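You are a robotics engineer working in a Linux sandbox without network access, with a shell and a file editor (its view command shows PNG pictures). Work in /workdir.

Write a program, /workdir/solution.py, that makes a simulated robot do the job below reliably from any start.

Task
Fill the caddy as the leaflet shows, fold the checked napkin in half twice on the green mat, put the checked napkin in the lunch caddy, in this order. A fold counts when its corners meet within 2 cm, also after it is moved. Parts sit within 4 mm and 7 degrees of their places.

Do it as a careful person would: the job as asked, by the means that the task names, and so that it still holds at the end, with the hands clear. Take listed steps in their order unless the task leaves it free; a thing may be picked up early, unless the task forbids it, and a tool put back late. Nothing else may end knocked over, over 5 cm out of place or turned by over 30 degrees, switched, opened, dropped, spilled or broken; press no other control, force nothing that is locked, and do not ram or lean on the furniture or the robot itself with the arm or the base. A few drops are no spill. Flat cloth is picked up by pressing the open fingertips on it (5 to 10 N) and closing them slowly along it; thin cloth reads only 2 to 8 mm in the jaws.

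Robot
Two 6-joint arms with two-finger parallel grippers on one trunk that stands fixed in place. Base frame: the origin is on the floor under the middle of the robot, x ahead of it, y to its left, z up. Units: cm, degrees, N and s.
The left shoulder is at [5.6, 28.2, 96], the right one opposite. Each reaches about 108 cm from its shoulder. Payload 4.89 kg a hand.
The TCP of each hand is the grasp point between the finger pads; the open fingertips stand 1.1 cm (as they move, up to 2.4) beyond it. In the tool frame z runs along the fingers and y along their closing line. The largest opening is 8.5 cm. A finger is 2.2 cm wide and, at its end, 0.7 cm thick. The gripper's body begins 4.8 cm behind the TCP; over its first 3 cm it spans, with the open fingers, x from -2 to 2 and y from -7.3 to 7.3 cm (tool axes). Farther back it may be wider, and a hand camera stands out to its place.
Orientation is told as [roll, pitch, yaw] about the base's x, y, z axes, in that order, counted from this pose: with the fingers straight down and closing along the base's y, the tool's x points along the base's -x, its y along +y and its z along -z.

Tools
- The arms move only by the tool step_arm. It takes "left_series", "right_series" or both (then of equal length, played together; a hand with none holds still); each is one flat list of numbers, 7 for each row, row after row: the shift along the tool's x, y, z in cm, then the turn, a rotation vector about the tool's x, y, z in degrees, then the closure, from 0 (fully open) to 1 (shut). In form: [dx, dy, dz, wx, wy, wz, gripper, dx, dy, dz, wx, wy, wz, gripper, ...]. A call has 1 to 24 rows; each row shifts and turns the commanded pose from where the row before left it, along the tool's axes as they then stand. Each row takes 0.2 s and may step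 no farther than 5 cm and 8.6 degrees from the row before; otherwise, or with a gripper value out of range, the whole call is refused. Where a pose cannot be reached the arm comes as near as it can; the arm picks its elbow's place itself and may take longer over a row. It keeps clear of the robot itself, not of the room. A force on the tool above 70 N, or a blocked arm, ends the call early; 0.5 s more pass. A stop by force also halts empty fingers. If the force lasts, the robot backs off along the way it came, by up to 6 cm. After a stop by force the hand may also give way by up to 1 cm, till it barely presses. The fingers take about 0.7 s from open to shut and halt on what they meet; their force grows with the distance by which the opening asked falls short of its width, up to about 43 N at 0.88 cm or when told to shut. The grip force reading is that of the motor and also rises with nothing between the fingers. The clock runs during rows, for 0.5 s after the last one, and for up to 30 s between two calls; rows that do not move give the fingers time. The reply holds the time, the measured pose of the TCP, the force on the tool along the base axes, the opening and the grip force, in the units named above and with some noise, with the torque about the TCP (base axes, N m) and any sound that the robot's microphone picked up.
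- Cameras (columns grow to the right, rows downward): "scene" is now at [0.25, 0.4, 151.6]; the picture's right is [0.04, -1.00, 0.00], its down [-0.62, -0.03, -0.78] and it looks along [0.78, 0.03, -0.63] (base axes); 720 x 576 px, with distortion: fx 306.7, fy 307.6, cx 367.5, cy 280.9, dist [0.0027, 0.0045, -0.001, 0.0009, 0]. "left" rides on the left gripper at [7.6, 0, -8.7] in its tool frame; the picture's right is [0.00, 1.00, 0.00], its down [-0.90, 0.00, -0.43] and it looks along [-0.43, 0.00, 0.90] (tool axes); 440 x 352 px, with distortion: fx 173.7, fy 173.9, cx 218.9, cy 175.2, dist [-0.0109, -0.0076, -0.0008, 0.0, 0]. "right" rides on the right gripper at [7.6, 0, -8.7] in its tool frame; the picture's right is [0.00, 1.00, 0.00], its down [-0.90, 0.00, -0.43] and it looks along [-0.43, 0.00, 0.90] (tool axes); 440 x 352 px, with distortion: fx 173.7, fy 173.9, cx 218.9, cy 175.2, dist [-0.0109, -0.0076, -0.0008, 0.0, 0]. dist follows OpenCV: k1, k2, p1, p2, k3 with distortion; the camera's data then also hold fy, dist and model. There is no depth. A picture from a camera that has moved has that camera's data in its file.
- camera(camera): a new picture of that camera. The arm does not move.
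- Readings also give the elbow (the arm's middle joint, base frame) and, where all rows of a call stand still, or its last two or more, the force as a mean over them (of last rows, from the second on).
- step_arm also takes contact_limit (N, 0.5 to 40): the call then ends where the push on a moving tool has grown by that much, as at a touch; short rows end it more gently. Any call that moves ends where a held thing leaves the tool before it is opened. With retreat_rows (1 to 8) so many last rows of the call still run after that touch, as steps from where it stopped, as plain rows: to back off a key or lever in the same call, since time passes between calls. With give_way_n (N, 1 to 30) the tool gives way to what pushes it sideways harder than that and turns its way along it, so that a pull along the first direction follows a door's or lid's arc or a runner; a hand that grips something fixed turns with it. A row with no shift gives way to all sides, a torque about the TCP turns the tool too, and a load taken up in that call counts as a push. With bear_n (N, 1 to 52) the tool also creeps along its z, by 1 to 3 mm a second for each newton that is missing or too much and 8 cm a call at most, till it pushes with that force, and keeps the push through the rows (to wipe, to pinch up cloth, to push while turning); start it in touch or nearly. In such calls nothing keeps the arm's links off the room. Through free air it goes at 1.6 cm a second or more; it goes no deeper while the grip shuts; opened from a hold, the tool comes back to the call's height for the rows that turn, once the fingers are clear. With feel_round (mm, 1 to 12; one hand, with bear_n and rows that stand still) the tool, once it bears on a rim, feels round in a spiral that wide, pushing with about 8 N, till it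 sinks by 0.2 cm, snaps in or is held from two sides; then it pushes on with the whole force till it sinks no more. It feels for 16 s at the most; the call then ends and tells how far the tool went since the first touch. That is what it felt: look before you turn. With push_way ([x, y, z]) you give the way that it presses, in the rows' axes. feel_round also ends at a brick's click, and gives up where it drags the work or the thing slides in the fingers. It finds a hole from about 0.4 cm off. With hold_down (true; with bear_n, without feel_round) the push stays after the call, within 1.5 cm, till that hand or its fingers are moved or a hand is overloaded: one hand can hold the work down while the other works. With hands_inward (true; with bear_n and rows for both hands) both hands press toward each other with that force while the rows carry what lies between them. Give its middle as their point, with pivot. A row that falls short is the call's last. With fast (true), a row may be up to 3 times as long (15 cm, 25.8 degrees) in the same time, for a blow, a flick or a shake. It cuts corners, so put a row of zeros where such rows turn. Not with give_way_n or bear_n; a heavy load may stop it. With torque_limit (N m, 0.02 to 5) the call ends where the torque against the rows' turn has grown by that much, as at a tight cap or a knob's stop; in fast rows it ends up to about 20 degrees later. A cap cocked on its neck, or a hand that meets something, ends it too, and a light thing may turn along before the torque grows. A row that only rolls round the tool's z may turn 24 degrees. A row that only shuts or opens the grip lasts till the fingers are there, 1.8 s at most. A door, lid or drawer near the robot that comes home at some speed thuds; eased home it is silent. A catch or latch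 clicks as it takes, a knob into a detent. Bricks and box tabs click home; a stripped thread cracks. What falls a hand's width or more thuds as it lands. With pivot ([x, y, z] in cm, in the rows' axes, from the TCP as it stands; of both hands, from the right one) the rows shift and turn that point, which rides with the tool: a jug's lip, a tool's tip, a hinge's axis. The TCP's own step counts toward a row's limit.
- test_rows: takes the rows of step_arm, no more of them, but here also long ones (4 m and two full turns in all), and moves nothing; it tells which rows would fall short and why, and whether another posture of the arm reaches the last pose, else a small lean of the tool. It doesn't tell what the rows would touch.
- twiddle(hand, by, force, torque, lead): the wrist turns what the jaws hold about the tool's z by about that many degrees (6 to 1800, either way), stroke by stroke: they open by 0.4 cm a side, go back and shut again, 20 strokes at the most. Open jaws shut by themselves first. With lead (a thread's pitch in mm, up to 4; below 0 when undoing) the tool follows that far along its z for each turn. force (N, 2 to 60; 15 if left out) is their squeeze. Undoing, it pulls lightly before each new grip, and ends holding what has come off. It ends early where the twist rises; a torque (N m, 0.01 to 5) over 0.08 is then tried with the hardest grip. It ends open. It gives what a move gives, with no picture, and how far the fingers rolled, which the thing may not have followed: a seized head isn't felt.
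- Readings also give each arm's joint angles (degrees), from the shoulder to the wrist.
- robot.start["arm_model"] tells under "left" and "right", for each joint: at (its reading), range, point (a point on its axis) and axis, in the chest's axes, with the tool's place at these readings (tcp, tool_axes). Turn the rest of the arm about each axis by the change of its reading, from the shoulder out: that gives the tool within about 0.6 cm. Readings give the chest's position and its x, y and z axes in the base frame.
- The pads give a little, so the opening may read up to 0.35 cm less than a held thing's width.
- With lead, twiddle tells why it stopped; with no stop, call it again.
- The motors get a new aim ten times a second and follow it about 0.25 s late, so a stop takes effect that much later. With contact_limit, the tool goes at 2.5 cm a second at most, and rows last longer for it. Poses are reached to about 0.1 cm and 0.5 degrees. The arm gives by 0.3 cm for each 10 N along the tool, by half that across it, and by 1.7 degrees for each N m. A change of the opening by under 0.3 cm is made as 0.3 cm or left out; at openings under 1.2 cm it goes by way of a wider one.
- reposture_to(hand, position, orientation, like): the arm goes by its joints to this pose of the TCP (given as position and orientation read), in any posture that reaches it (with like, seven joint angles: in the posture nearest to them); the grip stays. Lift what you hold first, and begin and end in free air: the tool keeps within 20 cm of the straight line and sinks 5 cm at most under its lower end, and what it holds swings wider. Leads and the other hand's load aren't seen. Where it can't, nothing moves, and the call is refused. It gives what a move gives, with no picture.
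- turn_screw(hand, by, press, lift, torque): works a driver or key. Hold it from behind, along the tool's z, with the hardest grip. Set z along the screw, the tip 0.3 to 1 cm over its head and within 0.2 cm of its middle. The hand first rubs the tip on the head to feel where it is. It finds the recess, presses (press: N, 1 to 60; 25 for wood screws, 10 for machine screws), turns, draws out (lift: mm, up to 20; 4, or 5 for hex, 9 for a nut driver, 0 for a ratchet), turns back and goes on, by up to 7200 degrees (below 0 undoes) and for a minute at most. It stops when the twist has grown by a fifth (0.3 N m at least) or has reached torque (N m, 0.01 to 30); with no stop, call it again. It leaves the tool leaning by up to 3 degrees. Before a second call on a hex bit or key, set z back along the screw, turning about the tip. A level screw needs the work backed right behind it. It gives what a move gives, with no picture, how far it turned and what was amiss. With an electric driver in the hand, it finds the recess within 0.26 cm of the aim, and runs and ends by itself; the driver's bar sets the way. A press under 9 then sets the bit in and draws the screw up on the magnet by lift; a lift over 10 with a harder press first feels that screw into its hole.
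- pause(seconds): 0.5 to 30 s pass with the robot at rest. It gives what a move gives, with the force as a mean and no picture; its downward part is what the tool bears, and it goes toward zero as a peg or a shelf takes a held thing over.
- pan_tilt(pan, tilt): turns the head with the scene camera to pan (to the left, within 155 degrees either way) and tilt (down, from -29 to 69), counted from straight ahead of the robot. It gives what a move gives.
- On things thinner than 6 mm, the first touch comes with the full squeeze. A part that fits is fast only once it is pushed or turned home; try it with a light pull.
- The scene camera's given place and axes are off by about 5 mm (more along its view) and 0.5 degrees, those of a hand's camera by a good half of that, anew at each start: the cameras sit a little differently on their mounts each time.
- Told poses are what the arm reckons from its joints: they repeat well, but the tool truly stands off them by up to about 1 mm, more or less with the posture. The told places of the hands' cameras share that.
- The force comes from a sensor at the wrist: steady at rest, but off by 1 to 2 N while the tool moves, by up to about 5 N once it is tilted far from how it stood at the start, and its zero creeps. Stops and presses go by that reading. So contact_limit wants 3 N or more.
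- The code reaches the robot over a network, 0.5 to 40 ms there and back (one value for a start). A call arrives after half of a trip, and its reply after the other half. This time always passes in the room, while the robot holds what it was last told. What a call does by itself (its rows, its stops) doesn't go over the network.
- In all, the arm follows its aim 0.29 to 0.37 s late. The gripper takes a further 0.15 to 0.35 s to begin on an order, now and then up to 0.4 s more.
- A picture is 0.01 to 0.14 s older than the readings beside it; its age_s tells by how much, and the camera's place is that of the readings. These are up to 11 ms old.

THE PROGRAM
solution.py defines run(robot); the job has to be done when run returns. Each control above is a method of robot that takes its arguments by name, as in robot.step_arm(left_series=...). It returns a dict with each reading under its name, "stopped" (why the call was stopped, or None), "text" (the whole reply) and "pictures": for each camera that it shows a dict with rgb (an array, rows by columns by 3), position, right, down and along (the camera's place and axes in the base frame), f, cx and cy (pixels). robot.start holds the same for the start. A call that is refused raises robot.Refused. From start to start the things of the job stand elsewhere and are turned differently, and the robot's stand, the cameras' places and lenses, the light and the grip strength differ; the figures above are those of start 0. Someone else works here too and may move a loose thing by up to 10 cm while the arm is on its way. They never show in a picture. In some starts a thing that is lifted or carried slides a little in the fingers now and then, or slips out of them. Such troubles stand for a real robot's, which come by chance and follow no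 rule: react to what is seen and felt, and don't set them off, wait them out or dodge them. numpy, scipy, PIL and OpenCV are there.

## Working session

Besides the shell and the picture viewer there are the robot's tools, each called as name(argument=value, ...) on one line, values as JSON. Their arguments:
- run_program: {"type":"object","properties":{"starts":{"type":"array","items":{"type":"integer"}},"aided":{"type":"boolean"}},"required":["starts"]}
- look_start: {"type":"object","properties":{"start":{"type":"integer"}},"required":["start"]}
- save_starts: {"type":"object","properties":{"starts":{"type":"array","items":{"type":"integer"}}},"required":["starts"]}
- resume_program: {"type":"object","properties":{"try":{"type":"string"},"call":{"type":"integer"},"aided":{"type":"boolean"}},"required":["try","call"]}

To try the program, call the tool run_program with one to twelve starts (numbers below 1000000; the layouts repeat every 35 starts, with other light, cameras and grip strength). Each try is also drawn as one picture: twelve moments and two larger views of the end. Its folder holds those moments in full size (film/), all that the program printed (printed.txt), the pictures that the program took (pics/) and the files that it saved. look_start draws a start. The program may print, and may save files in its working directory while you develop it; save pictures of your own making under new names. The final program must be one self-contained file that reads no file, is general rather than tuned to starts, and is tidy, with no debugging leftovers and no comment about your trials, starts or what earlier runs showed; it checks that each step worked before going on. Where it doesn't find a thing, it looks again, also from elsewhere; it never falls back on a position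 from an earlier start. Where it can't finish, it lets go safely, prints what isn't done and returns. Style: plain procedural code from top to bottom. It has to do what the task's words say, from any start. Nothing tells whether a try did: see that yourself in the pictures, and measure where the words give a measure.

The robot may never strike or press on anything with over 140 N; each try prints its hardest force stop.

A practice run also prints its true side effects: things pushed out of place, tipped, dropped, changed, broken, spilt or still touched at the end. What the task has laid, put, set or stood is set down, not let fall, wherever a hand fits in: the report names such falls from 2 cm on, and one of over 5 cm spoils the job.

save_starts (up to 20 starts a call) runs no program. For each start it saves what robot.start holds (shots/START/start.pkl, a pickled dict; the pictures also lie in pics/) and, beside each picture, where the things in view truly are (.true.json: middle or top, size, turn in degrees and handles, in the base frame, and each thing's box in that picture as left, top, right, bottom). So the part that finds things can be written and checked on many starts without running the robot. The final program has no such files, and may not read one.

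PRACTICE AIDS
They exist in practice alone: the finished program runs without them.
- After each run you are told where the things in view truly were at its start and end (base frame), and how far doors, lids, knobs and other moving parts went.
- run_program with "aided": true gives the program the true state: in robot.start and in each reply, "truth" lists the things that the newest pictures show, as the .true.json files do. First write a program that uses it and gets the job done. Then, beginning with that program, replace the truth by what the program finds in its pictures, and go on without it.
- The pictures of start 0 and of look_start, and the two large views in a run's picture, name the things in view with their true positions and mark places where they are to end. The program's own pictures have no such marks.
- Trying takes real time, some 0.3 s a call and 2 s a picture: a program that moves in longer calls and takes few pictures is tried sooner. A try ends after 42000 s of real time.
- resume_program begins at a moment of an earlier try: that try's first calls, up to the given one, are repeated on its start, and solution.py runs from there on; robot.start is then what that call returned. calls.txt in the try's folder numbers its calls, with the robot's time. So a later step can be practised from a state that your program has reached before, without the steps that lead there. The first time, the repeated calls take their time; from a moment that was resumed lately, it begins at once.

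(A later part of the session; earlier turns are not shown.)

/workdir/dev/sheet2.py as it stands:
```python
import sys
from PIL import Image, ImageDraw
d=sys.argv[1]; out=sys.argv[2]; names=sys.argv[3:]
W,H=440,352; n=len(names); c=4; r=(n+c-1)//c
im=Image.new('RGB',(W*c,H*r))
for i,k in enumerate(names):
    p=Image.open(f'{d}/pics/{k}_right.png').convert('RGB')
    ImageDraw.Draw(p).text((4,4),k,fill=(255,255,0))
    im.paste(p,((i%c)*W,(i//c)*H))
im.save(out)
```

View /workdir/dev/retries061.png

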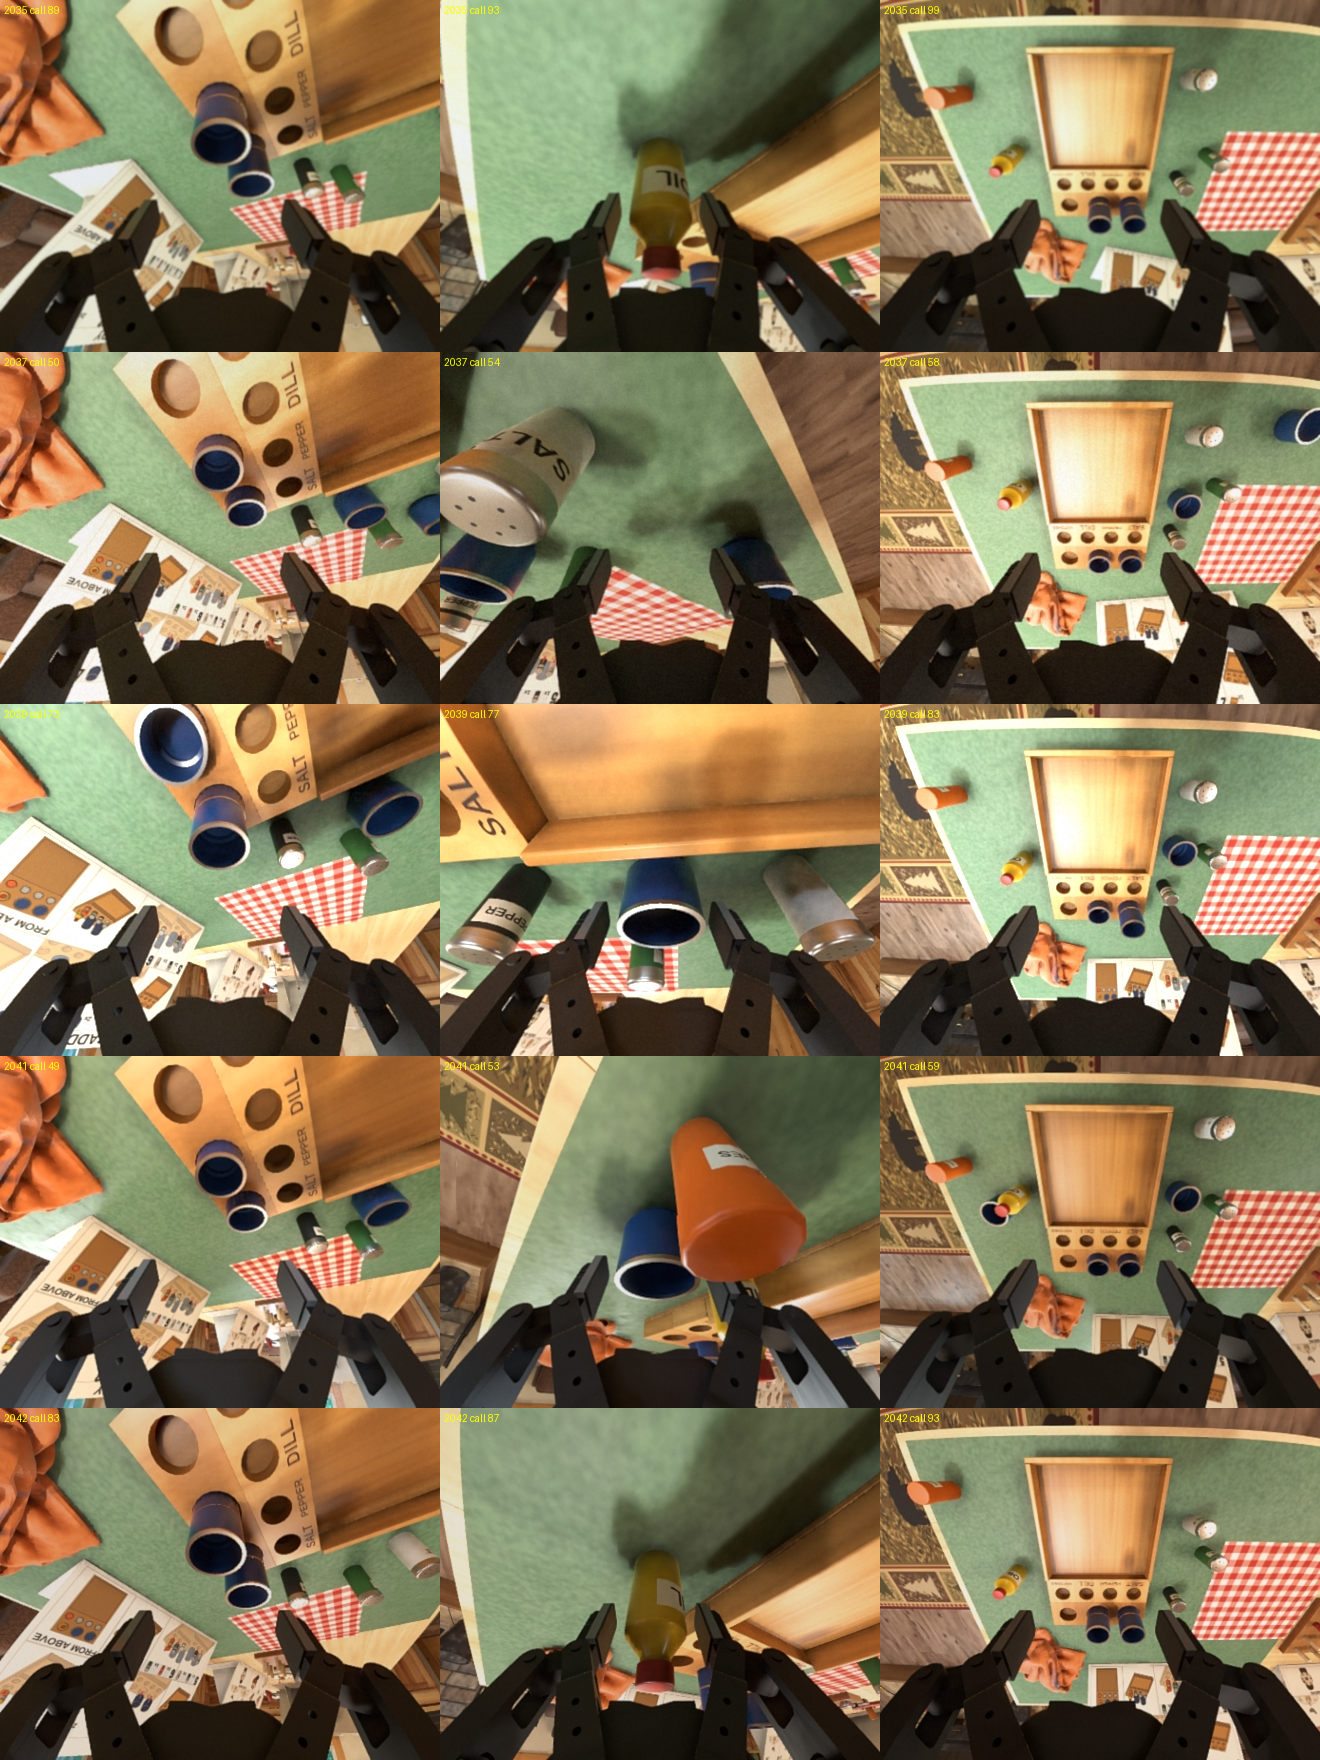

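```bash
cd /workdir && awk '$1>=102 && $1<=140' runs/061_start2035/calls.txt | cut -c1-60 | tr '\n' ';'; echo; python dev/sheet2.py runs/061_start2035 dev/a.png 109 111 114 121 123 125 128 130 138 140 143 145; for r in runs/0[45][0-9]_start20*; do n=$(grep -c pause $r/calls.txt); [ $n -gt 0 ] && echo "$r pauses: $n at $(grep pause $r/calls.txt | awk '{printf "%s ",$1}')"; done; grep -h ' grip ' runs/05[79]_*/log.txt | awk '{k=sprintf("%.0f",$4); n[k]++; s[k]+=$5; if(!(k in mn)||$5<mn[k])mn[k]=$5; if($5>mx[k])mx[k]=$5} END{for(k in n) print k,n[k],s[k]/n[k],mn[k],mx[k]}'
```

```text
102 187.4 s step_arm;103 187.5 s camera;104 193.1 s step_arm;105 193.1 s camera;106 198.3 s step_arm;107 198.3 s camera;108 200.4 s step_arm;109 202.1 s step_arm;110 204.3 s step_arm;111 206.8 s pause;112 207.7 s step_arm;113 209.8 s step_arm;114 209.8 s camera;115 212.2 s step_arm;116 212.3 s camera;117 215.5 s step_arm;118 215.5 s camera;119 220.4 s step_arm;120 220.4 s camera;121 222.4 s step_arm;122 222.5 s camera;123 225.1 s step_arm;124 225.1 s camera;125 233.8 s step_arm;126 237.5 s step_arm;127 243.2 s step_arm;128 245.2 s step_arm;129 252.4 s step_arm;130 254.5 s step_arm;131 257.7 s step_arm;132 259.8 s step_arm;133 261.1 s step_arm;134 263.2 s step_arm;135 265.7 s pause;136 269.0 s step_arm;137 269.0 s camera;138 271.4 s step_arm;139 271.4 s camera;140 274.6 s step_arm;
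runs/049_start2009 pauses: 1 at 40 
runs/049_start2010 pauses: 2 at 24 120 
runs/049_start2013 pauses: 1 at 22 
runs/049_start2016 pauses: 1 at 22 
runs/049_start2017 pauses: 1 at 56 
runs/049_start2018 pauses: 1 at 41 
runs/050_start2020 pauses: 4 at 22 168 188 210 
runs/050_start2021 pauses: 2 at 22 145 
runs/050_start2022 pauses: 4 at 25 53 85 125 
runs/050_start2023 pauses: 1 at 140 
runs/050_start2025 pauses: 1 at 138 
runs/050_start2026 pauses: 3 at 42 70 167 
runs/050_start2028 pauses: 14 at 63 103 166 180 194 209 222 237 250 264 278 299 323 346 
runs/051_start2028 pauses: 1 at 91 
runs/052_start2028 pauses: 15 at 63 103 166 181 195 208 222 235 250 264 279 292 306 320 335 
runs/053_start2028 pauses: 11 at 63 103 166 180 194 209 222 237 250 264 278 
runs/054_start2028 pauses: 11 at 63 103 166 180 194 209 222 237 250 264 278 
runs/055_start2028 pauses: 11 at 63 103 166 180 194 209 222 237 250 264 278 
runs/056_start2028 pauses: 7 at 63 103 166 195 221 244 269 
2 1 0 0.00 
3 89 23.1292 0.10 40.40
4 23 18.5826 12.30 24.70
5 103 24.1311 15.70 39.90
7 1 18.6 18.60 18.60
```

View /workdir/dev/a.png

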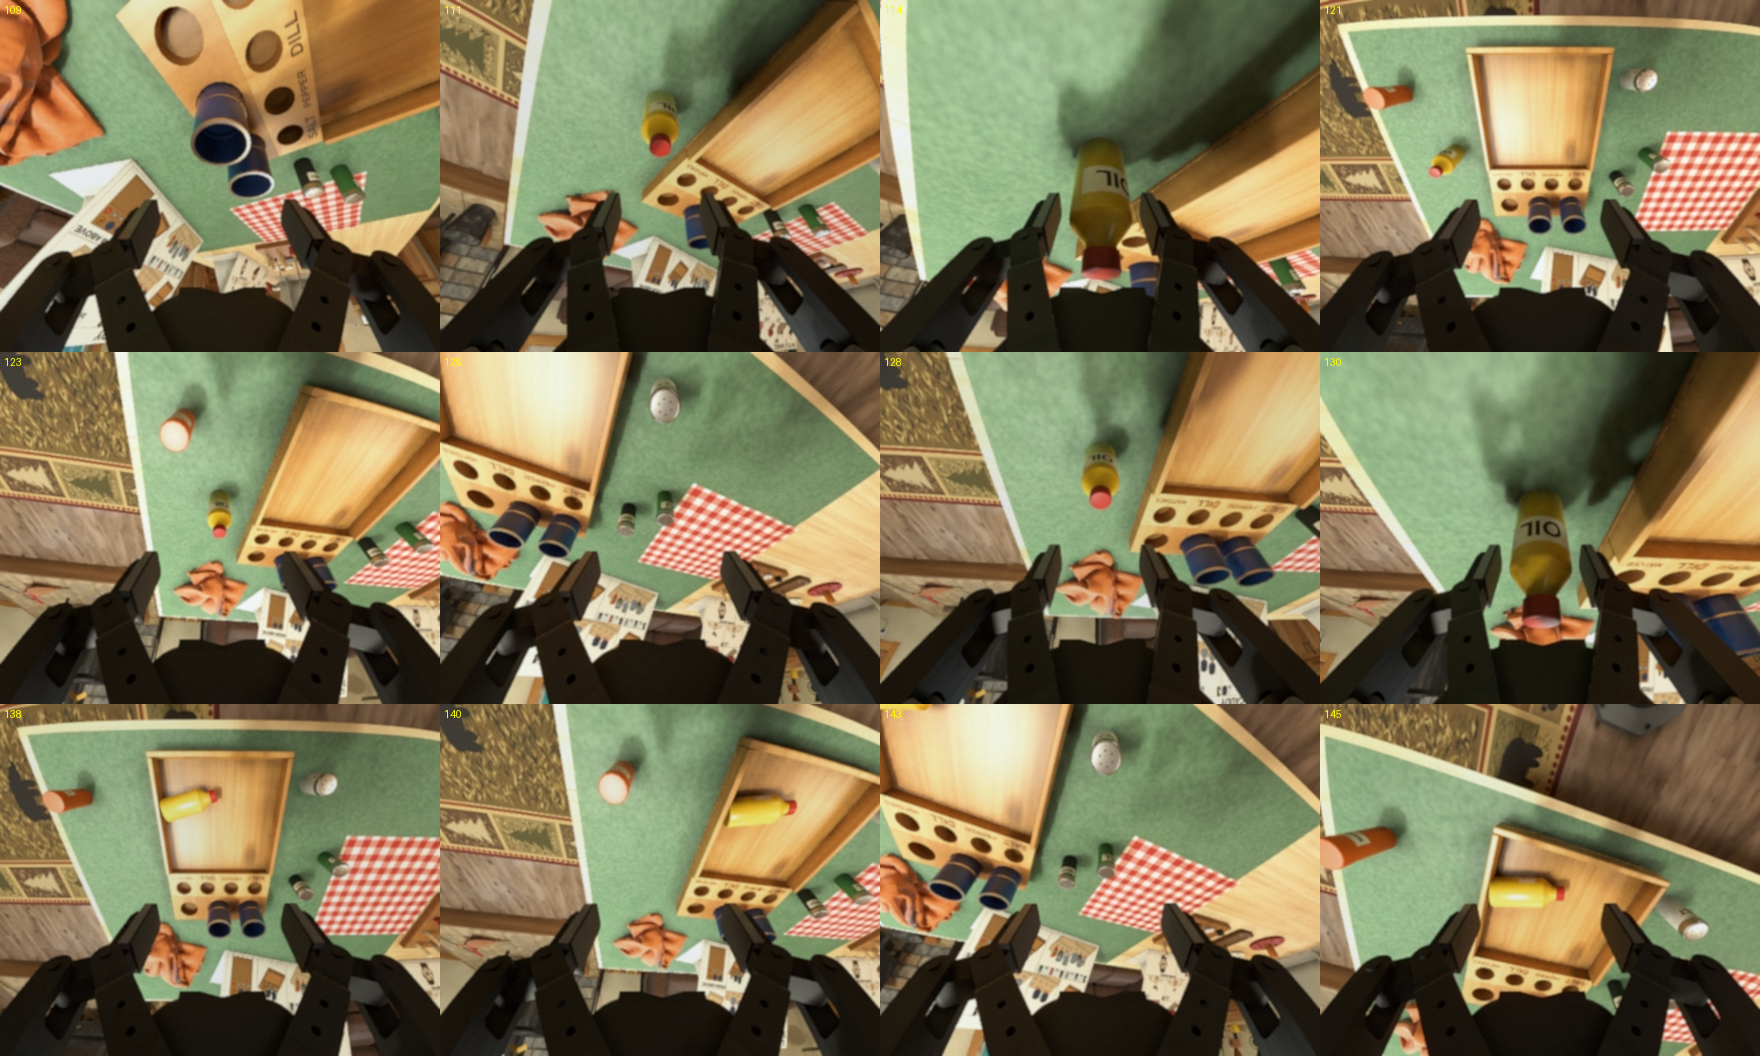

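run_program(starts=[2043,2044,2045,2046,2047,2048,2049,2050,2051,2052,2053,2054], aided=false)

```text
start 2043: the program ran to its end; ended at 598 s after 318 calls; force stops 0; side effects: none; picture: runs/062_start2043/film.png
truly, at the start (base frame, cm): salt shaker middle [67.3, 5.0, 77.3], turned -74.0 degrees; pepper shaker middle [88.3, 5.7, 77.3], turned -108.0 degrees; dill shaker middle [81.3, 11.0, 77.3], turned -87.0 degrees; match safe middle [73.5, -37.9, 77.8], turned -72.0 degrees; oil bottle middle [81.6, -32.5, 78.8], turned -96.0 degrees; enamel cup middle [71.1, 12.8, 76.5], turned -104.0 degrees; enamel cup middle [77.1, 3.7, 76.5], turned -108.0 degrees; enamel cup middle [73.1, -30.7, 76.5], turned -69.0 degrees; enamel cup middle [83.4, -39.7, 76.5], turned -84.0 degrees; checked napkin middle [92.0, 28.9, 74.0], its own corners [[77.0, 43.8, 74.2], [77.0, 14.0, 74.0], [107.0, 13.9, 74.0], [107.0, 44.0, 74.0]], 100% lying open; green mat top [102.5, -1.5, 74.0], turned -90.0 degrees; lunch caddy top [74.2, -13.0, 74.6], turned -90.0 degrees; lunch caddy middle [80.5, -13.0, 76.0], turned -90.0 degrees; wing nut middle [94.0, 47.0, 76.9], turned -10.0 degrees
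truly, at the end (base frame, cm): salt shaker middle [88.5, -4.9, 77.9], turned -73.0 degrees; pepper shaker middle [88.4, -10.4, 77.9], turned -103.0 degrees; dill shaker middle [88.3, -15.7, 77.9], turned -87.0 degrees; match safe middle [88.5, -21.1, 78.4], turned -72.0 degrees; oil bottle middle [94.5, -20.4, 79.4], turned -97.0 degrees; enamel cup middle [94.5, -5.6, 77.1], turned -114.0 degrees; enamel cup middle [94.4, -5.7, 81.2], turned -154.0 degrees; enamel cup middle [94.5, -13.1, 77.1], turned -19.0 degrees; enamel cup middle [94.5, -13.0, 81.2], turned -84.0 degrees; checked napkin middle [73.4, -13.1, 75.1], its own corners [[66.9, -6.0, 74.7], [67.0, -6.9, 75.0], [67.0, -5.9, 74.9], [66.9, -5.4, 74.6]], 24% lying open; green mat top [102.5, -1.5, 74.0], turned -90.0 degrees; lunch caddy top [74.2, -13.0, 74.6], turned -90.0 degrees; lunch caddy middle [80.5, -13.0, 76.0], turned -90.0 degrees; nylon washer middle [94.0, 52.0, 76.9], turned 180.0 degrees; wing nut middle [94.0, 47.0, 76.9], turned -10.0 degrees; axle spacer middle [94.0, 57.0, 76.7], turned 180.0 degrees
Done.

start 2044: the program ran to its end; ended at 550 s after 292 calls; force stops 0; side effects: none; picture: runs/062_start2044/film.png
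truly, at the start (base frame, cm): salt shaker middle [69.0, -4.9, 77.3], turned -114.0 degrees; pepper shaker middle [86.3, -4.9, 77.3], turned -77.0 degrees; dill shaker middle [76.9, 0.8, 77.3], turned -116.0 degrees; match safe middle [68.8, -48.9, 77.8], turned -92.0 degrees; oil bottle middle [79.4, -38.5, 78.8], turned -80.0 degrees; enamel cup middle [68.1, 4.5, 76.5], turned -75.0 degrees; enamel cup middle [76.8, -7.3, 76.5], turned -92.0 degrees; enamel cup middle [69.9, -40.5, 76.5], turned -72.0 degrees; enamel cup middle [79.0, -48.0, 76.5], turned -105.0 degrees; checked napkin middle [92.0, 19.0, 74.0], its own corners [[77.0, 33.9, 74.2], [77.0, 4.0, 74.0], [107.0, 4.0, 74.0], [107.0, 34.0, 74.0]], 100% lying open; green mat top [102.5, -11.5, 74.0], turned -90.0 degrees; lunch caddy top [74.2, -23.0, 74.6], turned -90.0 degrees; lunch caddy middle [80.5, -23.0, 76.0], turned -90.0 degrees
truly, at the end (base frame, cm): salt shaker middle [88.5, -14.9, 77.9], turned -114.0 degrees; pepper shaker middle [88.5, -20.2, 77.9], turned -77.0 degrees; dill shaker middle [88.5, -25.6, 77.9], turned -115.0 degrees; match safe middle [88.5, -31.1, 78.4], turned -93.0 degrees; oil bottle middle [94.5, -30.4, 79.4], turned -125.0 degrees; enamel cup middle [94.5, -15.6, 77.1], turned -66.0 degrees; enamel cup middle [94.5, -23.0, 81.2], turned -143.0 degrees; enamel cup middle [94.5, -15.6, 81.2], turned -107.0 degrees; enamel cup middle [94.5, -23.0, 77.1], turned -120.0 degrees; checked napkin middle [73.9, -22.7, 75.0], its own corners [[67.2, -16.0, 74.7], [67.1, -15.9, 75.0], [67.3, -15.1, 75.2], [67.2, -15.8, 74.6]], 25% lying open; green mat top [102.5, -11.5, 74.0], turned -90.0 degrees; lunch caddy top [74.2, -23.0, 74.6], turned -90.0 degrees; lunch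 caddy middle [80.5, -23.0, 76.0], turned -90.0 degrees; nylon washer middle [94.0, 42.0, 76.9], turned 180.0 degrees; wing nut middle [94.0, 37.0, 76.9], turned -10.0 degrees; axle spacer middle [94.0, 47.0, 76.7], turned -180.0 degrees
Done.

start 2045: the program ran to its end; ended at 534 s after 282 calls; force stops 0; side effects: none; picture: runs/062_start2045/film.png
truly, at the start (base frame, cm): salt shaker middle [70.2, 4.3, 77.3], turned -80.0 degrees; pepper shaker middle [88.2, 2.9, 77.3], turned -86.0 degrees; dill shaker middle [79.2, 11.2, 77.3], turned -102.0 degrees; match safe middle [72.4, -39.8, 77.8], turned -88.0 degrees; oil bottle middle [79.4, -31.8, 78.8], turned -82.0 degrees; enamel cup middle [68.0, 13.0, 76.5], turned -86.0 degrees; enamel cup middle [81.7, 3.2, 76.5], turned -100.0 degrees; enamel cup middle [67.3, -31.7, 76.5], turned -92.0 degrees; enamel cup middle [80.0, -38.9, 76.5], turned -88.0 degrees; checked napkin middle [92.0, 28.9, 74.0], its own corners [[77.0, 43.8, 74.2], [77.0, 14.0, 74.0], [107.0, 13.9, 74.0], [107.0, 44.0, 74.0]], 100% lying open; green mat top [102.5, -1.5, 74.0], turned -90.0 degrees; lunch caddy top [74.2, -13.0, 74.6], turned -90.0 degrees; lunch caddy middle [80.5, -13.0, 76.0], turned -90.0 degrees
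truly, at the end (base frame, cm): salt shaker middle [88.6, -4.9, 77.9], turned -80.0 degrees; pepper shaker middle [88.4, -10.4, 77.9], turned -107.0 degrees; dill shaker middle [88.5, -15.7, 77.9], turned -103.0 degrees; match safe middle [88.4, -21.2, 78.4], turned -88.0 degrees; oil bottle middle [94.5, -20.4, 79.4], turned -82.0 degrees; enamel cup middle [94.5, -13.1, 77.1], turned -75.0 degrees; enamel cup middle [94.4, -13.0, 81.2], turned -101.0 degrees; enamel cup middle [94.5, -5.7, 77.1], turned -91.0 degrees; enamel cup middle [94.4, -5.6, 81.2], turned -122.0 degrees; checked napkin middle [73.4, -12.7, 75.1], its own corners [[66.9, -6.1, 74.6], [67.0, -6.0, 74.9], [67.6, -5.1, 74.8], [67.1, -5.6, 74.6]], 24% lying open; green mat top [102.5, -1.5, 74.0], turned -90.0 degrees; lunch caddy top [74.2, -13.0, 74.6], turned -90.0 degrees; lunch caddy middle [80.5, -13.0, 76.0], turned -90.0 degrees; nylon washer middle [94.0, 52.0, 76.9], turned 180.0 degrees; wing nut middle [94.0, 47.0, 76.9], turned -10.0 degrees; axle spacer middle [94.0, 57.0, 76.7], turned 180.0 degrees
Done.

start 2046: the program ran to its end; ended at 532 s after 280 calls; force stops 0; side effects: none; picture: runs/062_start2046/film.png
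truly, at the start (base frame, cm): salt shaker middle [70.7, 6.2, 77.3], turned -82.0 degrees; pepper shaker middle [87.1, 3.3, 77.3], turned -82.0 degrees; dill shaker middle [79.9, 10.9, 77.3], turned -80.0 degrees; match safe middle [70.5, -39.0, 77.8], turned -79.0 degrees; oil bottle middle [82.1, -32.3, 78.8], turned -64.0 degrees; enamel cup middle [72.0, 12.9, 76.5], turned -90.0 degrees; enamel cup middle [80.1, 3.9, 76.5], turned -97.0 degrees; enamel cup middle [70.4, -32.2, 76.5], turned -97.0 degrees; enamel cup middle [81.5, -39.6, 76.5], turned -102.0 degrees; checked napkin middle [92.0, 28.9, 74.0], its own corners [[77.0, 43.8, 74.2], [77.0, 14.0, 74.0], [107.0, 13.9, 74.0], [107.0, 44.0, 74.0]], 100% lying open; green mat top [102.5, -1.5, 74.0], turned -90.0 degrees; lunch caddy top [74.2, -13.0, 74.6], turned -90.0 degrees; wing nut middle [94.0, 47.0, 76.9], turned -10.0 degrees; nylon washer middle [94.0, 52.0, 76.9], turned 180.0 degrees; crank handle middle [99.0, 46.9, 77.5], turned 180.0 degrees; lunch caddy middle [80.5, -13.0, 76.0], turned -90.0 degrees
truly, at the end (base frame, cm): salt shaker middle [88.5, -4.9, 77.9], turned -81.0 degrees; pepper shaker middle [88.4, -10.3, 77.9], turned -111.0 degrees; dill shaker middle [88.4, -15.8, 77.9], turned -80.0 degrees; match safe middle [88.4, -21.1, 78.4], turned -79.0 degrees; oil bottle middle [94.5, -20.4, 79.4], turned -65.0 degrees; enamel cup middle [94.4, -13.0, 77.1], turned -135.0 degrees; enamel cup middle [94.5, -13.0, 81.2], turned -97.0 degrees; enamel cup middle [94.5, -5.7, 81.2], turned -37.0 degrees; enamel cup middle [94.5, -5.6, 77.1], turned -136.0 degrees; checked napkin middle [74.0, -12.5, 75.0], its own corners [[66.9, -5.7, 74.7], [67.5, -6.1, 74.8], [67.6, -5.2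, 75.1], [66.9, -5.2, 74.6]], 26% lying open; green mat top [102.5, -1.5, 74.0], turned -90.0 degrees; lunch caddy top [74.2, -13.0, 74.6], turned -90.0 degrees; lunch caddy middle [80.5, -13.0, 76.0], turned -90.0 degrees; nylon washer middle [94.0, 52.0, 76.9], turned 180.0 degrees; wing nut middle [94.0, 47.0, 76.9], turned -10.0 degrees; axle spacer middle [94.0, 57.0, 76.7], turned 180.0 degrees
Done.

start 2047: the program ran to its end; ended at 555 s after 294 calls; force stops 0; side effects: none; picture: runs/062_start2047/film.png
truly, at the start (base frame, cm): salt shaker middle [68.6, 5.3, 77.3], turned -114.0 degrees; pepper shaker middle [86.5, 5.6, 77.3], turned -57.0 degrees; dill shaker middle [79.2, 10.6, 77.3], turned -84.0 degrees; match safe middle [68.6, -38.0, 77.8], turned -109.0 degrees; oil bottle middle [81.3, -28.5, 78.8], turned -98.0 degrees; enamel cup middle [71.2, 13.7, 76.5], turned -104.0 degrees; enamel cup middle [78.6, 3.7, 76.5], turned -78.0 degrees; enamel cup middle [73.2, -30.9, 76.5], turned -76.0 degrees; enamel cup middle [82.8, -39.0, 76.5], turned -77.0 degrees; checked napkin middle [97.3, 26.6, 74.0], its own corners [[81.3, 40.4, 74.2], [83.4, 10.6, 74.0], [113.4, 12.8, 74.0], [111.2, 42.7, 74.0]], 100% lying open; green mat top [102.5, -1.5, 74.0], turned -90.0 degrees; lunch caddy top [74.2, -13.0, 74.6], turned -90.0 degrees; lunch caddy middle [80.5, -13.0, 76.0], turned -90.0 degrees
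truly, at the end (base frame, cm): salt shaker middle [88.5, -4.9, 77.9], turned -114.0 degrees; pepper shaker middle [88.5, -10.3, 77.9], turned -52.0 degrees; dill shaker middle [88.5, -15.6, 77.9], turned -83.0 degrees; match safe middle [88.4, -21.1, 78.4], turned -108.0 degrees; oil bottle middle [94.6, -20.3, 79.4], turned -138.0 degrees; enamel cup middle [94.5, -5.6, 81.2], turned -100.0 degrees; enamel cup middle [94.5, -13.0, 81.2], turned -88.0 degrees; enamel cup middle [94.5, -13.0, 77.1], turned -87.0 degrees; enamel cup middle [94.5, -5.6, 77.1], turned -80.0 degrees; checked napkin middle [73.8, -12.4, 74.9], its own corners [[67.2, -5.5, 74.6], [67.1, -5.6, 74.7], [67.3, -5.1, 74.8], [67.5, -5.2, 74.6]], 26% lying open; green mat top [102.5, -1.5, 74.0], turned -90.0 degrees; lunch caddy top [74.2, -13.0, 74.6], turned -90.0 degrees; lunch caddy middle [80.5, -13.0, 76.0], turned -90.0 degrees; nylon washer middle [94.0, 52.0, 76.9], turned 180.0 degrees; wing nut middle [94.0, 47.0, 76.9], turned -10.0 degrees; axle spacer middle [94.0, 57.0, 76.7], turned 180.0 degrees
Done.

start 2048: the program ran to its end; ended at 583 s after 316 calls; force stops 0; side effects: none; picture: runs/062_start2048/film.png
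truly, at the start (base frame, cm): salt shaker middle [71.9, 12.3, 77.3], turned -94.0 degrees; pepper shaker middle [89.0, 14.5, 77.3], turned -106.0 degrees; dill shaker middle [77.3, 21.7, 77.3], turned -84.0 degrees; match safe middle [72.6, -30.0, 77.8], turned -91.0 degrees; oil bottle middle [78.8, -20.1, 78.8], turned -65.0 degrees; enamel cup middle [68.0, 21.3, 76.5], turned -88.0 degrees; enamel cup middle [79.2, 13.8, 76.5], turned -84.0 degrees; enamel cup middle [71.0, -19.5, 76.5], turned -84.0 degrees; enamel cup middle [80.6, -29.0, 76.5], turned -68.0 degrees; checked napkin middle [92.0, 38.9, 74.0], its own corners [[77.0, 53.8, 74.2], [77.0, 24.0, 74.0], [107.0, 23.9, 74.0], [107.0, 54.0, 74.0]], 100% lying open; green mat top [102.5, 8.5, 74.0], turned -90.0 degrees; lunch caddy top [74.2, -3.0, 74.6], turned -90.0 degrees; wing nut middle [94.0, 57.0, 76.9], turned -10.0 degrees; nylon washer middle [94.0, 62.0, 76.9], turned 180.0 degrees
truly, at the end (base frame, cm): salt shaker middle [88.6, 5.0, 77.9], turned -157.0 degrees; pepper shaker middle [88.4, -0.3, 77.9], turned -117.0 degrees; dill shaker middle [88.4, -5.7, 77.9], turned -83.0 degrees; match safe middle [88.4, -11.1, 78.4], turned -91.0 degrees; oil bottle middle [94.5, -10.4, 79.4], turned -66.0 degrees; enamel cup middle [94.5, 4.3, 77.1], turned -90.0 degrees; enamel cup middle [94.5, 4.3, 81.2], turned -114.0 degrees; enamel cup middle [94.5, -3.1, 81.2], turned -95.0 degrees; enamel cup middle [94.5, -3.0, 77.1], turned -51.0 degrees; checked napkin middle [74.1, -2.3, 75.0], its own corners [[67.5, 3.8, 75.0], [67.1, 4.2, 75.2], [68.2, 5.5, 75.2], [68.2, 4.4, 74.6]], 25% lying open; green mat top [102.5, 8.5, 74.0], turned -90.0 degrees; lunch caddy top [74.2, -3.0, 74.6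], turned -90.0 degrees; lunch caddy middle [80.5, -3.0, 76.0], turned -90.0 degrees; nylon washer middle [94.0, 62.0, 76.9], turned 180.0 degrees; wing nut middle [94.0, 57.0, 76.9], turned -10.0 degrees; axle spacer middle [94.0, 67.0, 76.7], turned 180.0 degrees
Done.

start 2049: the program ran to its end; ended at 557 s after 292 calls; force stops 0; side effects: none; picture: runs/062_start2049/film.png
truly, at the start (base frame, cm): salt shaker middle [72.1, 3.1, 77.3], turned -113.0 degrees; pepper shaker middle [90.9, 6.3, 77.3], turned -103.0 degrees; dill shaker middle [79.6, 11.3, 77.3], turned -95.0 degrees; match safe middle [69.0, -37.5, 77.8], turned -89.0 degrees; oil bottle middle [80.7, -31.0, 78.8], turned -86.0 degrees; enamel cup middle [71.4, 11.3, 76.5], turned -104.0 degrees; enamel cup middle [80.2, 3.5, 76.5], turned -83.0 degrees; enamel cup middle [69.5, -30.4, 76.5], turned -91.0 degrees; enamel cup middle [77.3, -39.0, 76.5], turned -95.0 degrees; checked napkin middle [92.0, 28.9, 74.0], its own corners [[77.0, 43.8, 74.2], [77.0, 14.0, 74.0], [107.0, 13.9, 74.0], [107.0, 44.0, 74.0]], 100% lying open; green mat top [102.5, -1.5, 74.0], turned -90.0 degrees; lunch caddy top [74.2, -13.0, 74.6], turned -90.0 degrees; lunch caddy middle [80.5, -13.0, 76.0], turned -90.0 degrees; wing nut middle [94.0, 47.0, 76.9], turned -10.0 degrees
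truly, at the end (base frame, cm): salt shaker middle [88.5, -4.9, 77.9], turned -152.0 degrees; pepper shaker middle [88.3, -10.3, 77.9], turned -103.0 degrees; dill shaker middle [88.4, -15.7, 77.9], turned -95.0 degrees; match safe middle [88.5, -21.1, 78.4], turned -89.0 degrees; oil bottle middle [94.5, -20.5, 79.4], turned -86.0 degrees; enamel cup middle [94.6, -13.0, 77.1], turned -79.0 degrees; enamel cup middle [94.5, -13.0, 81.2], turned -88.0 degrees; enamel cup middle [94.4, -5.6, 81.2], turned -30.0 degrees; enamel cup middle [94.5, -5.6, 77.1], turned -95.0 degrees; checked napkin middle [73.7, -12.6, 75.0], its own corners [[67.3, -5.6, 74.7], [67.2, -5.7, 75.1], [66.8, -5.5, 75.2], [67.3, -5.4, 74.6]], 25% lying open; green mat top [102.5, -1.5, 74.0], turned -90.0 degrees; lunch caddy top [74.2, -13.0, 74.6], turned -90.0 degrees; lunch caddy middle [80.5, -13.0, 76.0], turned -90.0 degrees; nylon washer middle [94.0, 52.0, 76.9], turned 180.0 degrees; wing nut middle [94.0, 47.0, 76.9], turned -10.0 degrees; axle spacer middle [94.0, 57.0, 76.7], turned 180.0 degrees
Done.

start 2050: the program ran to its end; ended at 529 s after 281 calls; force stops 0; side effects: none; picture: runs/062_start2050/film.png
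truly, at the start (base frame, cm): salt shaker middle [69.0, 5.2, 77.3], turned -91.0 degrees; pepper shaker middle [85.0, 4.0, 77.3], turned -82.0 degrees; dill shaker middle [77.3, 10.5, 77.3], turned -68.0 degrees; match safe middle [72.0, -39.0, 77.8], turned -98.0 degrees; oil bottle middle [81.1, -31.1, 78.8], turned -72.0 degrees; enamel cup middle [67.6, 12.9, 76.5], turned -112.0 degrees; enamel cup middle [77.2, 3.6, 76.5], turned -85.0 degrees; enamel cup middle [69.5, -32.6, 76.5], turned -88.0 degrees; enamel cup middle [81.2, -39.6, 76.5], turned -81.0 degrees; checked napkin middle [97.7, 26.5, 74.0], its own corners [[81.9, 40.6, 74.2], [83.5, 10.8, 74.0], [113.5, 12.4, 74.0], [111.9, 42.3, 74.0]], 100% lying open; green mat top [102.5, -1.5, 74.0], turned -90.0 degrees; lunch caddy top [74.2, -13.0, 74.6], turned -90.0 degrees; lunch caddy middle [80.5, -13.0, 76.0], turned -90.0 degrees
truly, at the end (base frame, cm): salt shaker middle [88.5, -4.9, 77.9], turned -91.0 degrees; pepper shaker middle [88.5, -10.4, 77.9], turned -81.0 degrees; dill shaker middle [88.5, -15.7, 77.9], turned -67.0 degrees; match safe middle [88.4, -21.1, 78.4], turned -97.0 degrees; oil bottle middle [94.5, -20.5, 79.4], turned -71.0 degrees; enamel cup middle [94.5, -13.0, 77.1], turned -82.0 degrees; enamel cup middle [94.5, -13.0, 81.2], turned -79.0 degrees; enamel cup middle [94.6, -5.7, 81.2], turned -48.0 degrees; enamel cup middle [94.5, -5.6, 77.1], turned -102.0 degrees; checked napkin middle [73.6, -12.4, 75.0], its own corners [[66.7, -5.7, 74.6], [67.1, -6.0, 75.1], [67.4, -5.4, 75.2], [66.8, -5.5, 74.6]], 25% lying open; green mat top [102.5, -1.5, 74.0], turned -90.0 degrees; lunch caddy top [74.2, -13.0, 74.6], turned -90.0 degrees; lunch caddy middle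 [80.5, -13.0, 76.0], turned -90.0 degrees; nylon washer middle [94.0, 52.0, 76.9], turned 180.0 degrees; wing nut middle [94.0, 47.0, 76.9], turned -10.0 degrees; axle spacer middle [94.0, 57.0, 76.7], turned 180.0 degrees
Done.

start 2051: the program ran to its end; ended at 528 s after 280 calls; force stops 0; side effects: none; picture: runs/062_start2051/film.png
truly, at the start (base frame, cm): salt shaker middle [65.7, 3.4, 77.3], turned -80.0 degrees; pepper shaker middle [88.5, 4.8, 77.3], turned -79.0 degrees; dill shaker middle [77.3, 11.8, 77.3], turned -94.0 degrees; match safe middle [71.0, -40.0, 77.8], turned -90.0 degrees; oil bottle middle [81.3, -30.5, 78.8], turned -117.0 degrees; enamel cup middle [69.0, 13.9, 76.5], turned -95.0 degrees; enamel cup middle [77.8, 3.6, 76.5], turned -86.0 degrees; enamel cup middle [68.3, -33.0, 76.5], turned -116.0 degrees; enamel cup middle [80.8, -38.3, 76.5], turned -75.0 degrees; checked napkin middle [92.0, 28.9, 74.0], its own corners [[77.0, 43.8, 74.2], [77.0, 14.0, 74.0], [107.0, 13.9, 74.0], [107.0, 44.0, 74.0]], 100% lying open; green mat top [102.5, -1.5, 74.0], turned -90.0 degrees; lunch caddy top [74.2, -13.0, 74.6], turned -90.0 degrees; lunch caddy middle [80.5, -13.0, 76.0], turned -90.0 degrees
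truly, at the end (base frame, cm): salt shaker middle [88.6, -4.9, 77.9], turned -80.0 degrees; pepper shaker middle [88.5, -10.3, 77.9], turned -78.0 degrees; dill shaker middle [88.4, -15.6, 77.9], turned -94.0 degrees; match safe middle [88.5, -21.1, 78.4], turned -90.0 degrees; oil bottle middle [94.5, -20.4, 79.4], turned -118.0 degrees; enamel cup middle [94.5, -5.7, 77.1], turned -94.0 degrees; enamel cup middle [94.5, -13.0, 81.2], turned -101.0 degrees; enamel cup middle [94.5, -5.6, 81.2], turned -90.0 degrees; enamel cup middle [94.5, -13.1, 77.1], turned -112.0 degrees; checked napkin middle [73.9, -12.6, 74.9], its own corners [[67.1, -5.8, 74.7], [67.6, -5.9, 74.7], [67.5, -5.3, 74.8], [67.1, -5.3, 74.6]], 26% lying open; green mat top [102.5, -1.5, 74.0], turned -90.0 degrees; lunch caddy top [74.2, -13.0, 74.6], turned -90.0 degrees; lunch caddy middle [80.5, -13.0, 76.0], turned -90.0 degrees; nylon washer middle [94.0, 52.0, 76.9], turned 180.0 degrees; wing nut middle [94.0, 47.0, 76.9], turned -10.0 degrees; axle spacer middle [94.0, 57.0, 76.7], turned 180.0 degrees
Done.

start 2052: the program ran to its end; ended at 567 s after 302 calls; force stops 0; side effects: none; picture: runs/062_start2052/film.png
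truly, at the start (base frame, cm): salt shaker middle [70.2, 9.0, 77.3], turned -87.0 degrees; pepper shaker middle [91.0, 8.1, 77.3], turned -67.0 degrees; dill shaker middle [78.2, 16.5, 77.3], turned -81.0 degrees; match safe middle [72.1, -34.9, 77.8], turned -68.0 degrees; oil bottle middle [78.9, -24.9, 78.8], turned -104.0 degrees; enamel cup middle [70.4, 20.7, 76.5], turned -99.0 degrees; enamel cup middle [80.2, 9.1, 76.5], turned -90.0 degrees; enamel cup middle [69.7, -26.6, 76.5], turned -86.0 degrees; enamel cup middle [81.9, -33.4, 76.5], turned -81.0 degrees; checked napkin middle [92.0, 33.9, 74.0], its own corners [[77.0, 48.8, 74.2], [77.0, 19.0, 74.0], [107.0, 18.9, 74.0], [107.0, 49.0, 74.0]], 100% lying open; green mat top [102.5, 3.5, 74.0], turned -90.0 degrees; lunch caddy top [74.2, -8.0, 74.6], turned -90.0 degrees; lunch caddy middle [80.5, -8.0, 76.0], turned -90.0 degrees
truly, at the end (base frame, cm): salt shaker middle [88.5, 0.1, 77.9], turned -86.0 degrees; pepper shaker middle [88.4, -5.2, 77.9], turned -56.0 degrees; dill shaker middle [88.5, -10.6, 77.9], turned -81.0 degrees; match safe middle [88.5, -16.1, 78.4], turned -67.0 degrees; oil bottle middle [94.5, -15.4, 79.4], turned -104.0 degrees; enamel cup middle [94.5, -0.6, 77.1], turned -99.0 degrees; enamel cup middle [94.5, -8.0, 81.2], turned -101.0 degrees; enamel cup middle [94.5, -8.0, 77.1], turned -71.0 degrees; enamel cup middle [94.5, -0.7, 81.2], turned -115.0 degrees; checked napkin middle [73.4, -7.5, 75.2], its own corners [[67.6, -0.6, 75.2], [67.4, -1.2, 75.2], [67.0, 0.1, 75.3], [67.3, -0.1, 75.2]], 24% lying open; green mat top [102.5, 3.5, 74.0], turned -90.0 degrees; lunch caddy top [74.2, -8.0, 74.6], turned -90.0 degrees; lunch caddy middle [80.5, -8.0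, 76.0], turned -90.0 degrees; nylon washer middle [94.0, 57.0, 76.9], turned 180.0 degrees; wing nut middle [94.0, 52.0, 76.9], turned -10.0 degrees; axle spacer middle [94.0, 62.0, 76.7], turned 180.0 degrees
Done.

start 2053: the program ran to its end; ended at 523 s after 281 calls; force stops 0; side effects: none; picture: runs/062_start2053/film.png
truly, at the start (base frame, cm): salt shaker middle [67.0, 3.5, 77.3], turned -105.0 degrees; pepper shaker middle [90.9, 2.7, 77.3], turned -90.0 degrees; dill shaker middle [79.6, 11.7, 77.3], turned -95.0 degrees; match safe middle [67.8, -39.1, 77.8], turned -127.0 degrees; oil bottle middle [78.7, -32.7, 78.8], turned -103.0 degrees; enamel cup middle [69.6, 13.2, 76.5], turned -93.0 degrees; enamel cup middle [76.1, 4.1, 76.5], turned -96.0 degrees; enamel cup middle [71.6, -31.2, 76.5], turned -81.0 degrees; enamel cup middle [79.2, -39.5, 76.5], turned -91.0 degrees; checked napkin middle [92.0, 28.9, 74.0], its own corners [[77.0, 43.8, 74.2], [77.0, 14.0, 74.0], [107.0, 13.9, 74.0], [107.0, 44.0, 74.0]], 100% lying open; green mat top [102.5, -1.5, 74.0], turned -90.0 degrees; lunch caddy top [74.2, -13.0, 74.6], turned -90.0 degrees; lunch caddy middle [80.5, -13.0, 76.0], turned -90.0 degrees; wing nut middle [94.0, 47.0, 76.9], turned -10.0 degrees; nylon washer middle [94.0, 52.0, 76.9], turned 180.0 degrees; crank handle middle [99.0, 46.9, 77.5], turned 180.0 degrees
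truly, at the end (base frame, cm): salt shaker middle [88.5, -4.8, 77.9], turned -106.0 degrees; pepper shaker middle [88.4, -10.3, 77.9], turned -75.0 degrees; dill shaker middle [88.5, -15.6, 77.9], turned -95.0 degrees; match safe middle [88.5, -21.0, 78.4], turned -126.0 degrees; oil bottle middle [94.4, -20.5, 79.4], turned -101.0 degrees; enamel cup middle [94.5, -5.6, 77.1], turned -92.0 degrees; enamel cup middle [94.6, -5.6, 81.2], turned -136.0 degrees; enamel cup middle [94.6, -13.1, 77.1], turned -91.0 degrees; enamel cup middle [94.6, -13.0, 81.2], turned -106.0 degrees; checked napkin middle [73.7, -12.4, 75.0], its own corners [[68.0, -5.8, 75.2], [67.9, -5.2, 75.2], [67.7, -4.8, 75.3], [68.2, -5.4, 75.1]], 24% lying open; green mat top [102.5, -1.5, 74.0], turned -90.0 degrees; lunch caddy top [74.2, -13.0, 74.6], turned -90.0 degrees; lunch caddy middle [80.5, -13.0, 76.0], turned -90.0 degrees; nylon washer middle [94.0, 52.0, 76.9], turned 180.0 degrees; wing nut middle [94.0, 47.0, 76.9], turned -10.0 degrees; axle spacer middle [94.0, 57.0, 76.7], turned 180.0 degrees
Done.

start 2054: the program ran to its end; ended at 553 s after 294 calls; force stops 0; side effects: none; picture: runs/062_start2054/film.png
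truly, at the start (base frame, cm): salt shaker middle [74.7, 0.2, 77.3], turned -90.0 degrees; pepper shaker middle [93.6, -1.2, 77.3], turned -89.0 degrees; dill shaker middle [82.0, 5.9, 77.3], turned -95.0 degrees; match safe middle [76.0, -45.0, 77.8], turned -90.0 degrees; oil bottle middle [89.0, -36.6, 78.8], turned -61.0 degrees; enamel cup middle [74.3, 10.4, 76.5], turned -73.0 degrees; enamel cup middle [83.1, -0.7, 76.5], turned -103.0 degrees; enamel cup middle [74.6, -38.0, 76.5], turned -90.0 degrees; enamel cup middle [82.7, -43.5, 76.5], turned -90.0 degrees; checked napkin middle [97.0, 23.9, 74.0], its own corners [[82.0, 38.8, 74.2], [82.0, 9.0, 74.0], [112.0, 8.9, 74.0], [112.0, 39.0, 74.0]], 100% lying open; green mat top [107.5, -6.5, 74.0], turned -90.0 degrees; lunch caddy top [79.2, -18.0, 74.6], turned -90.0 degrees; wing nut middle [99.0, 42.0, 76.9], turned -10.0 degrees; nylon washer middle [99.0, 47.0, 76.9], turned 180.0 degrees
truly, at the end (base frame, cm): salt shaker middle [93.5, -9.9, 77.9], turned -89.0 degrees; pepper shaker middle [93.5, -15.3, 77.9], turned -104.0 degrees; dill shaker middle [93.5, -20.7, 77.9], turned -94.0 degrees; match safe middle [93.4, -26.2, 78.4], turned -90.0 degrees; oil bottle middle [99.5, -25.4, 79.4], turned -61.0 degrees; enamel cup middle [99.4, -10.7, 77.1], turned -72.0 degrees; enamel cup middle [99.6, -18.0, 81.2], turned -163.0 degrees; enamel cup middle [99.5, -10.6, 81.2], turned -45.0 degrees; enamel cup middle [99.5, -18.0, 77.1], turned -90.0 degrees; checked napkin middle [79.1, -17.5, 75.0], its own corners [[72.5, -10.5, 74.6], [72.6, -10.6, 74.7], [72.4, -10.3, 74.7], [72.6, -10.3, 74.6]], 26% lying open; green mat top [107.5, -6.5, 74.0], turned -90.0 degrees; lunch caddy top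 [79.2, -18.0, 74.6], turned -90.0 degrees; lunch caddy middle [85.5, -18.0, 76.0], turned -90.0 degrees; nylon washer middle [99.0, 47.0, 76.9], turned 180.0 degrees; wing nut middle [99.0, 42.0, 76.9], turned -10.0 degrees; axle spacer middle [99.0, 52.0, 76.7], turned 180.0 degrees
Done.
```

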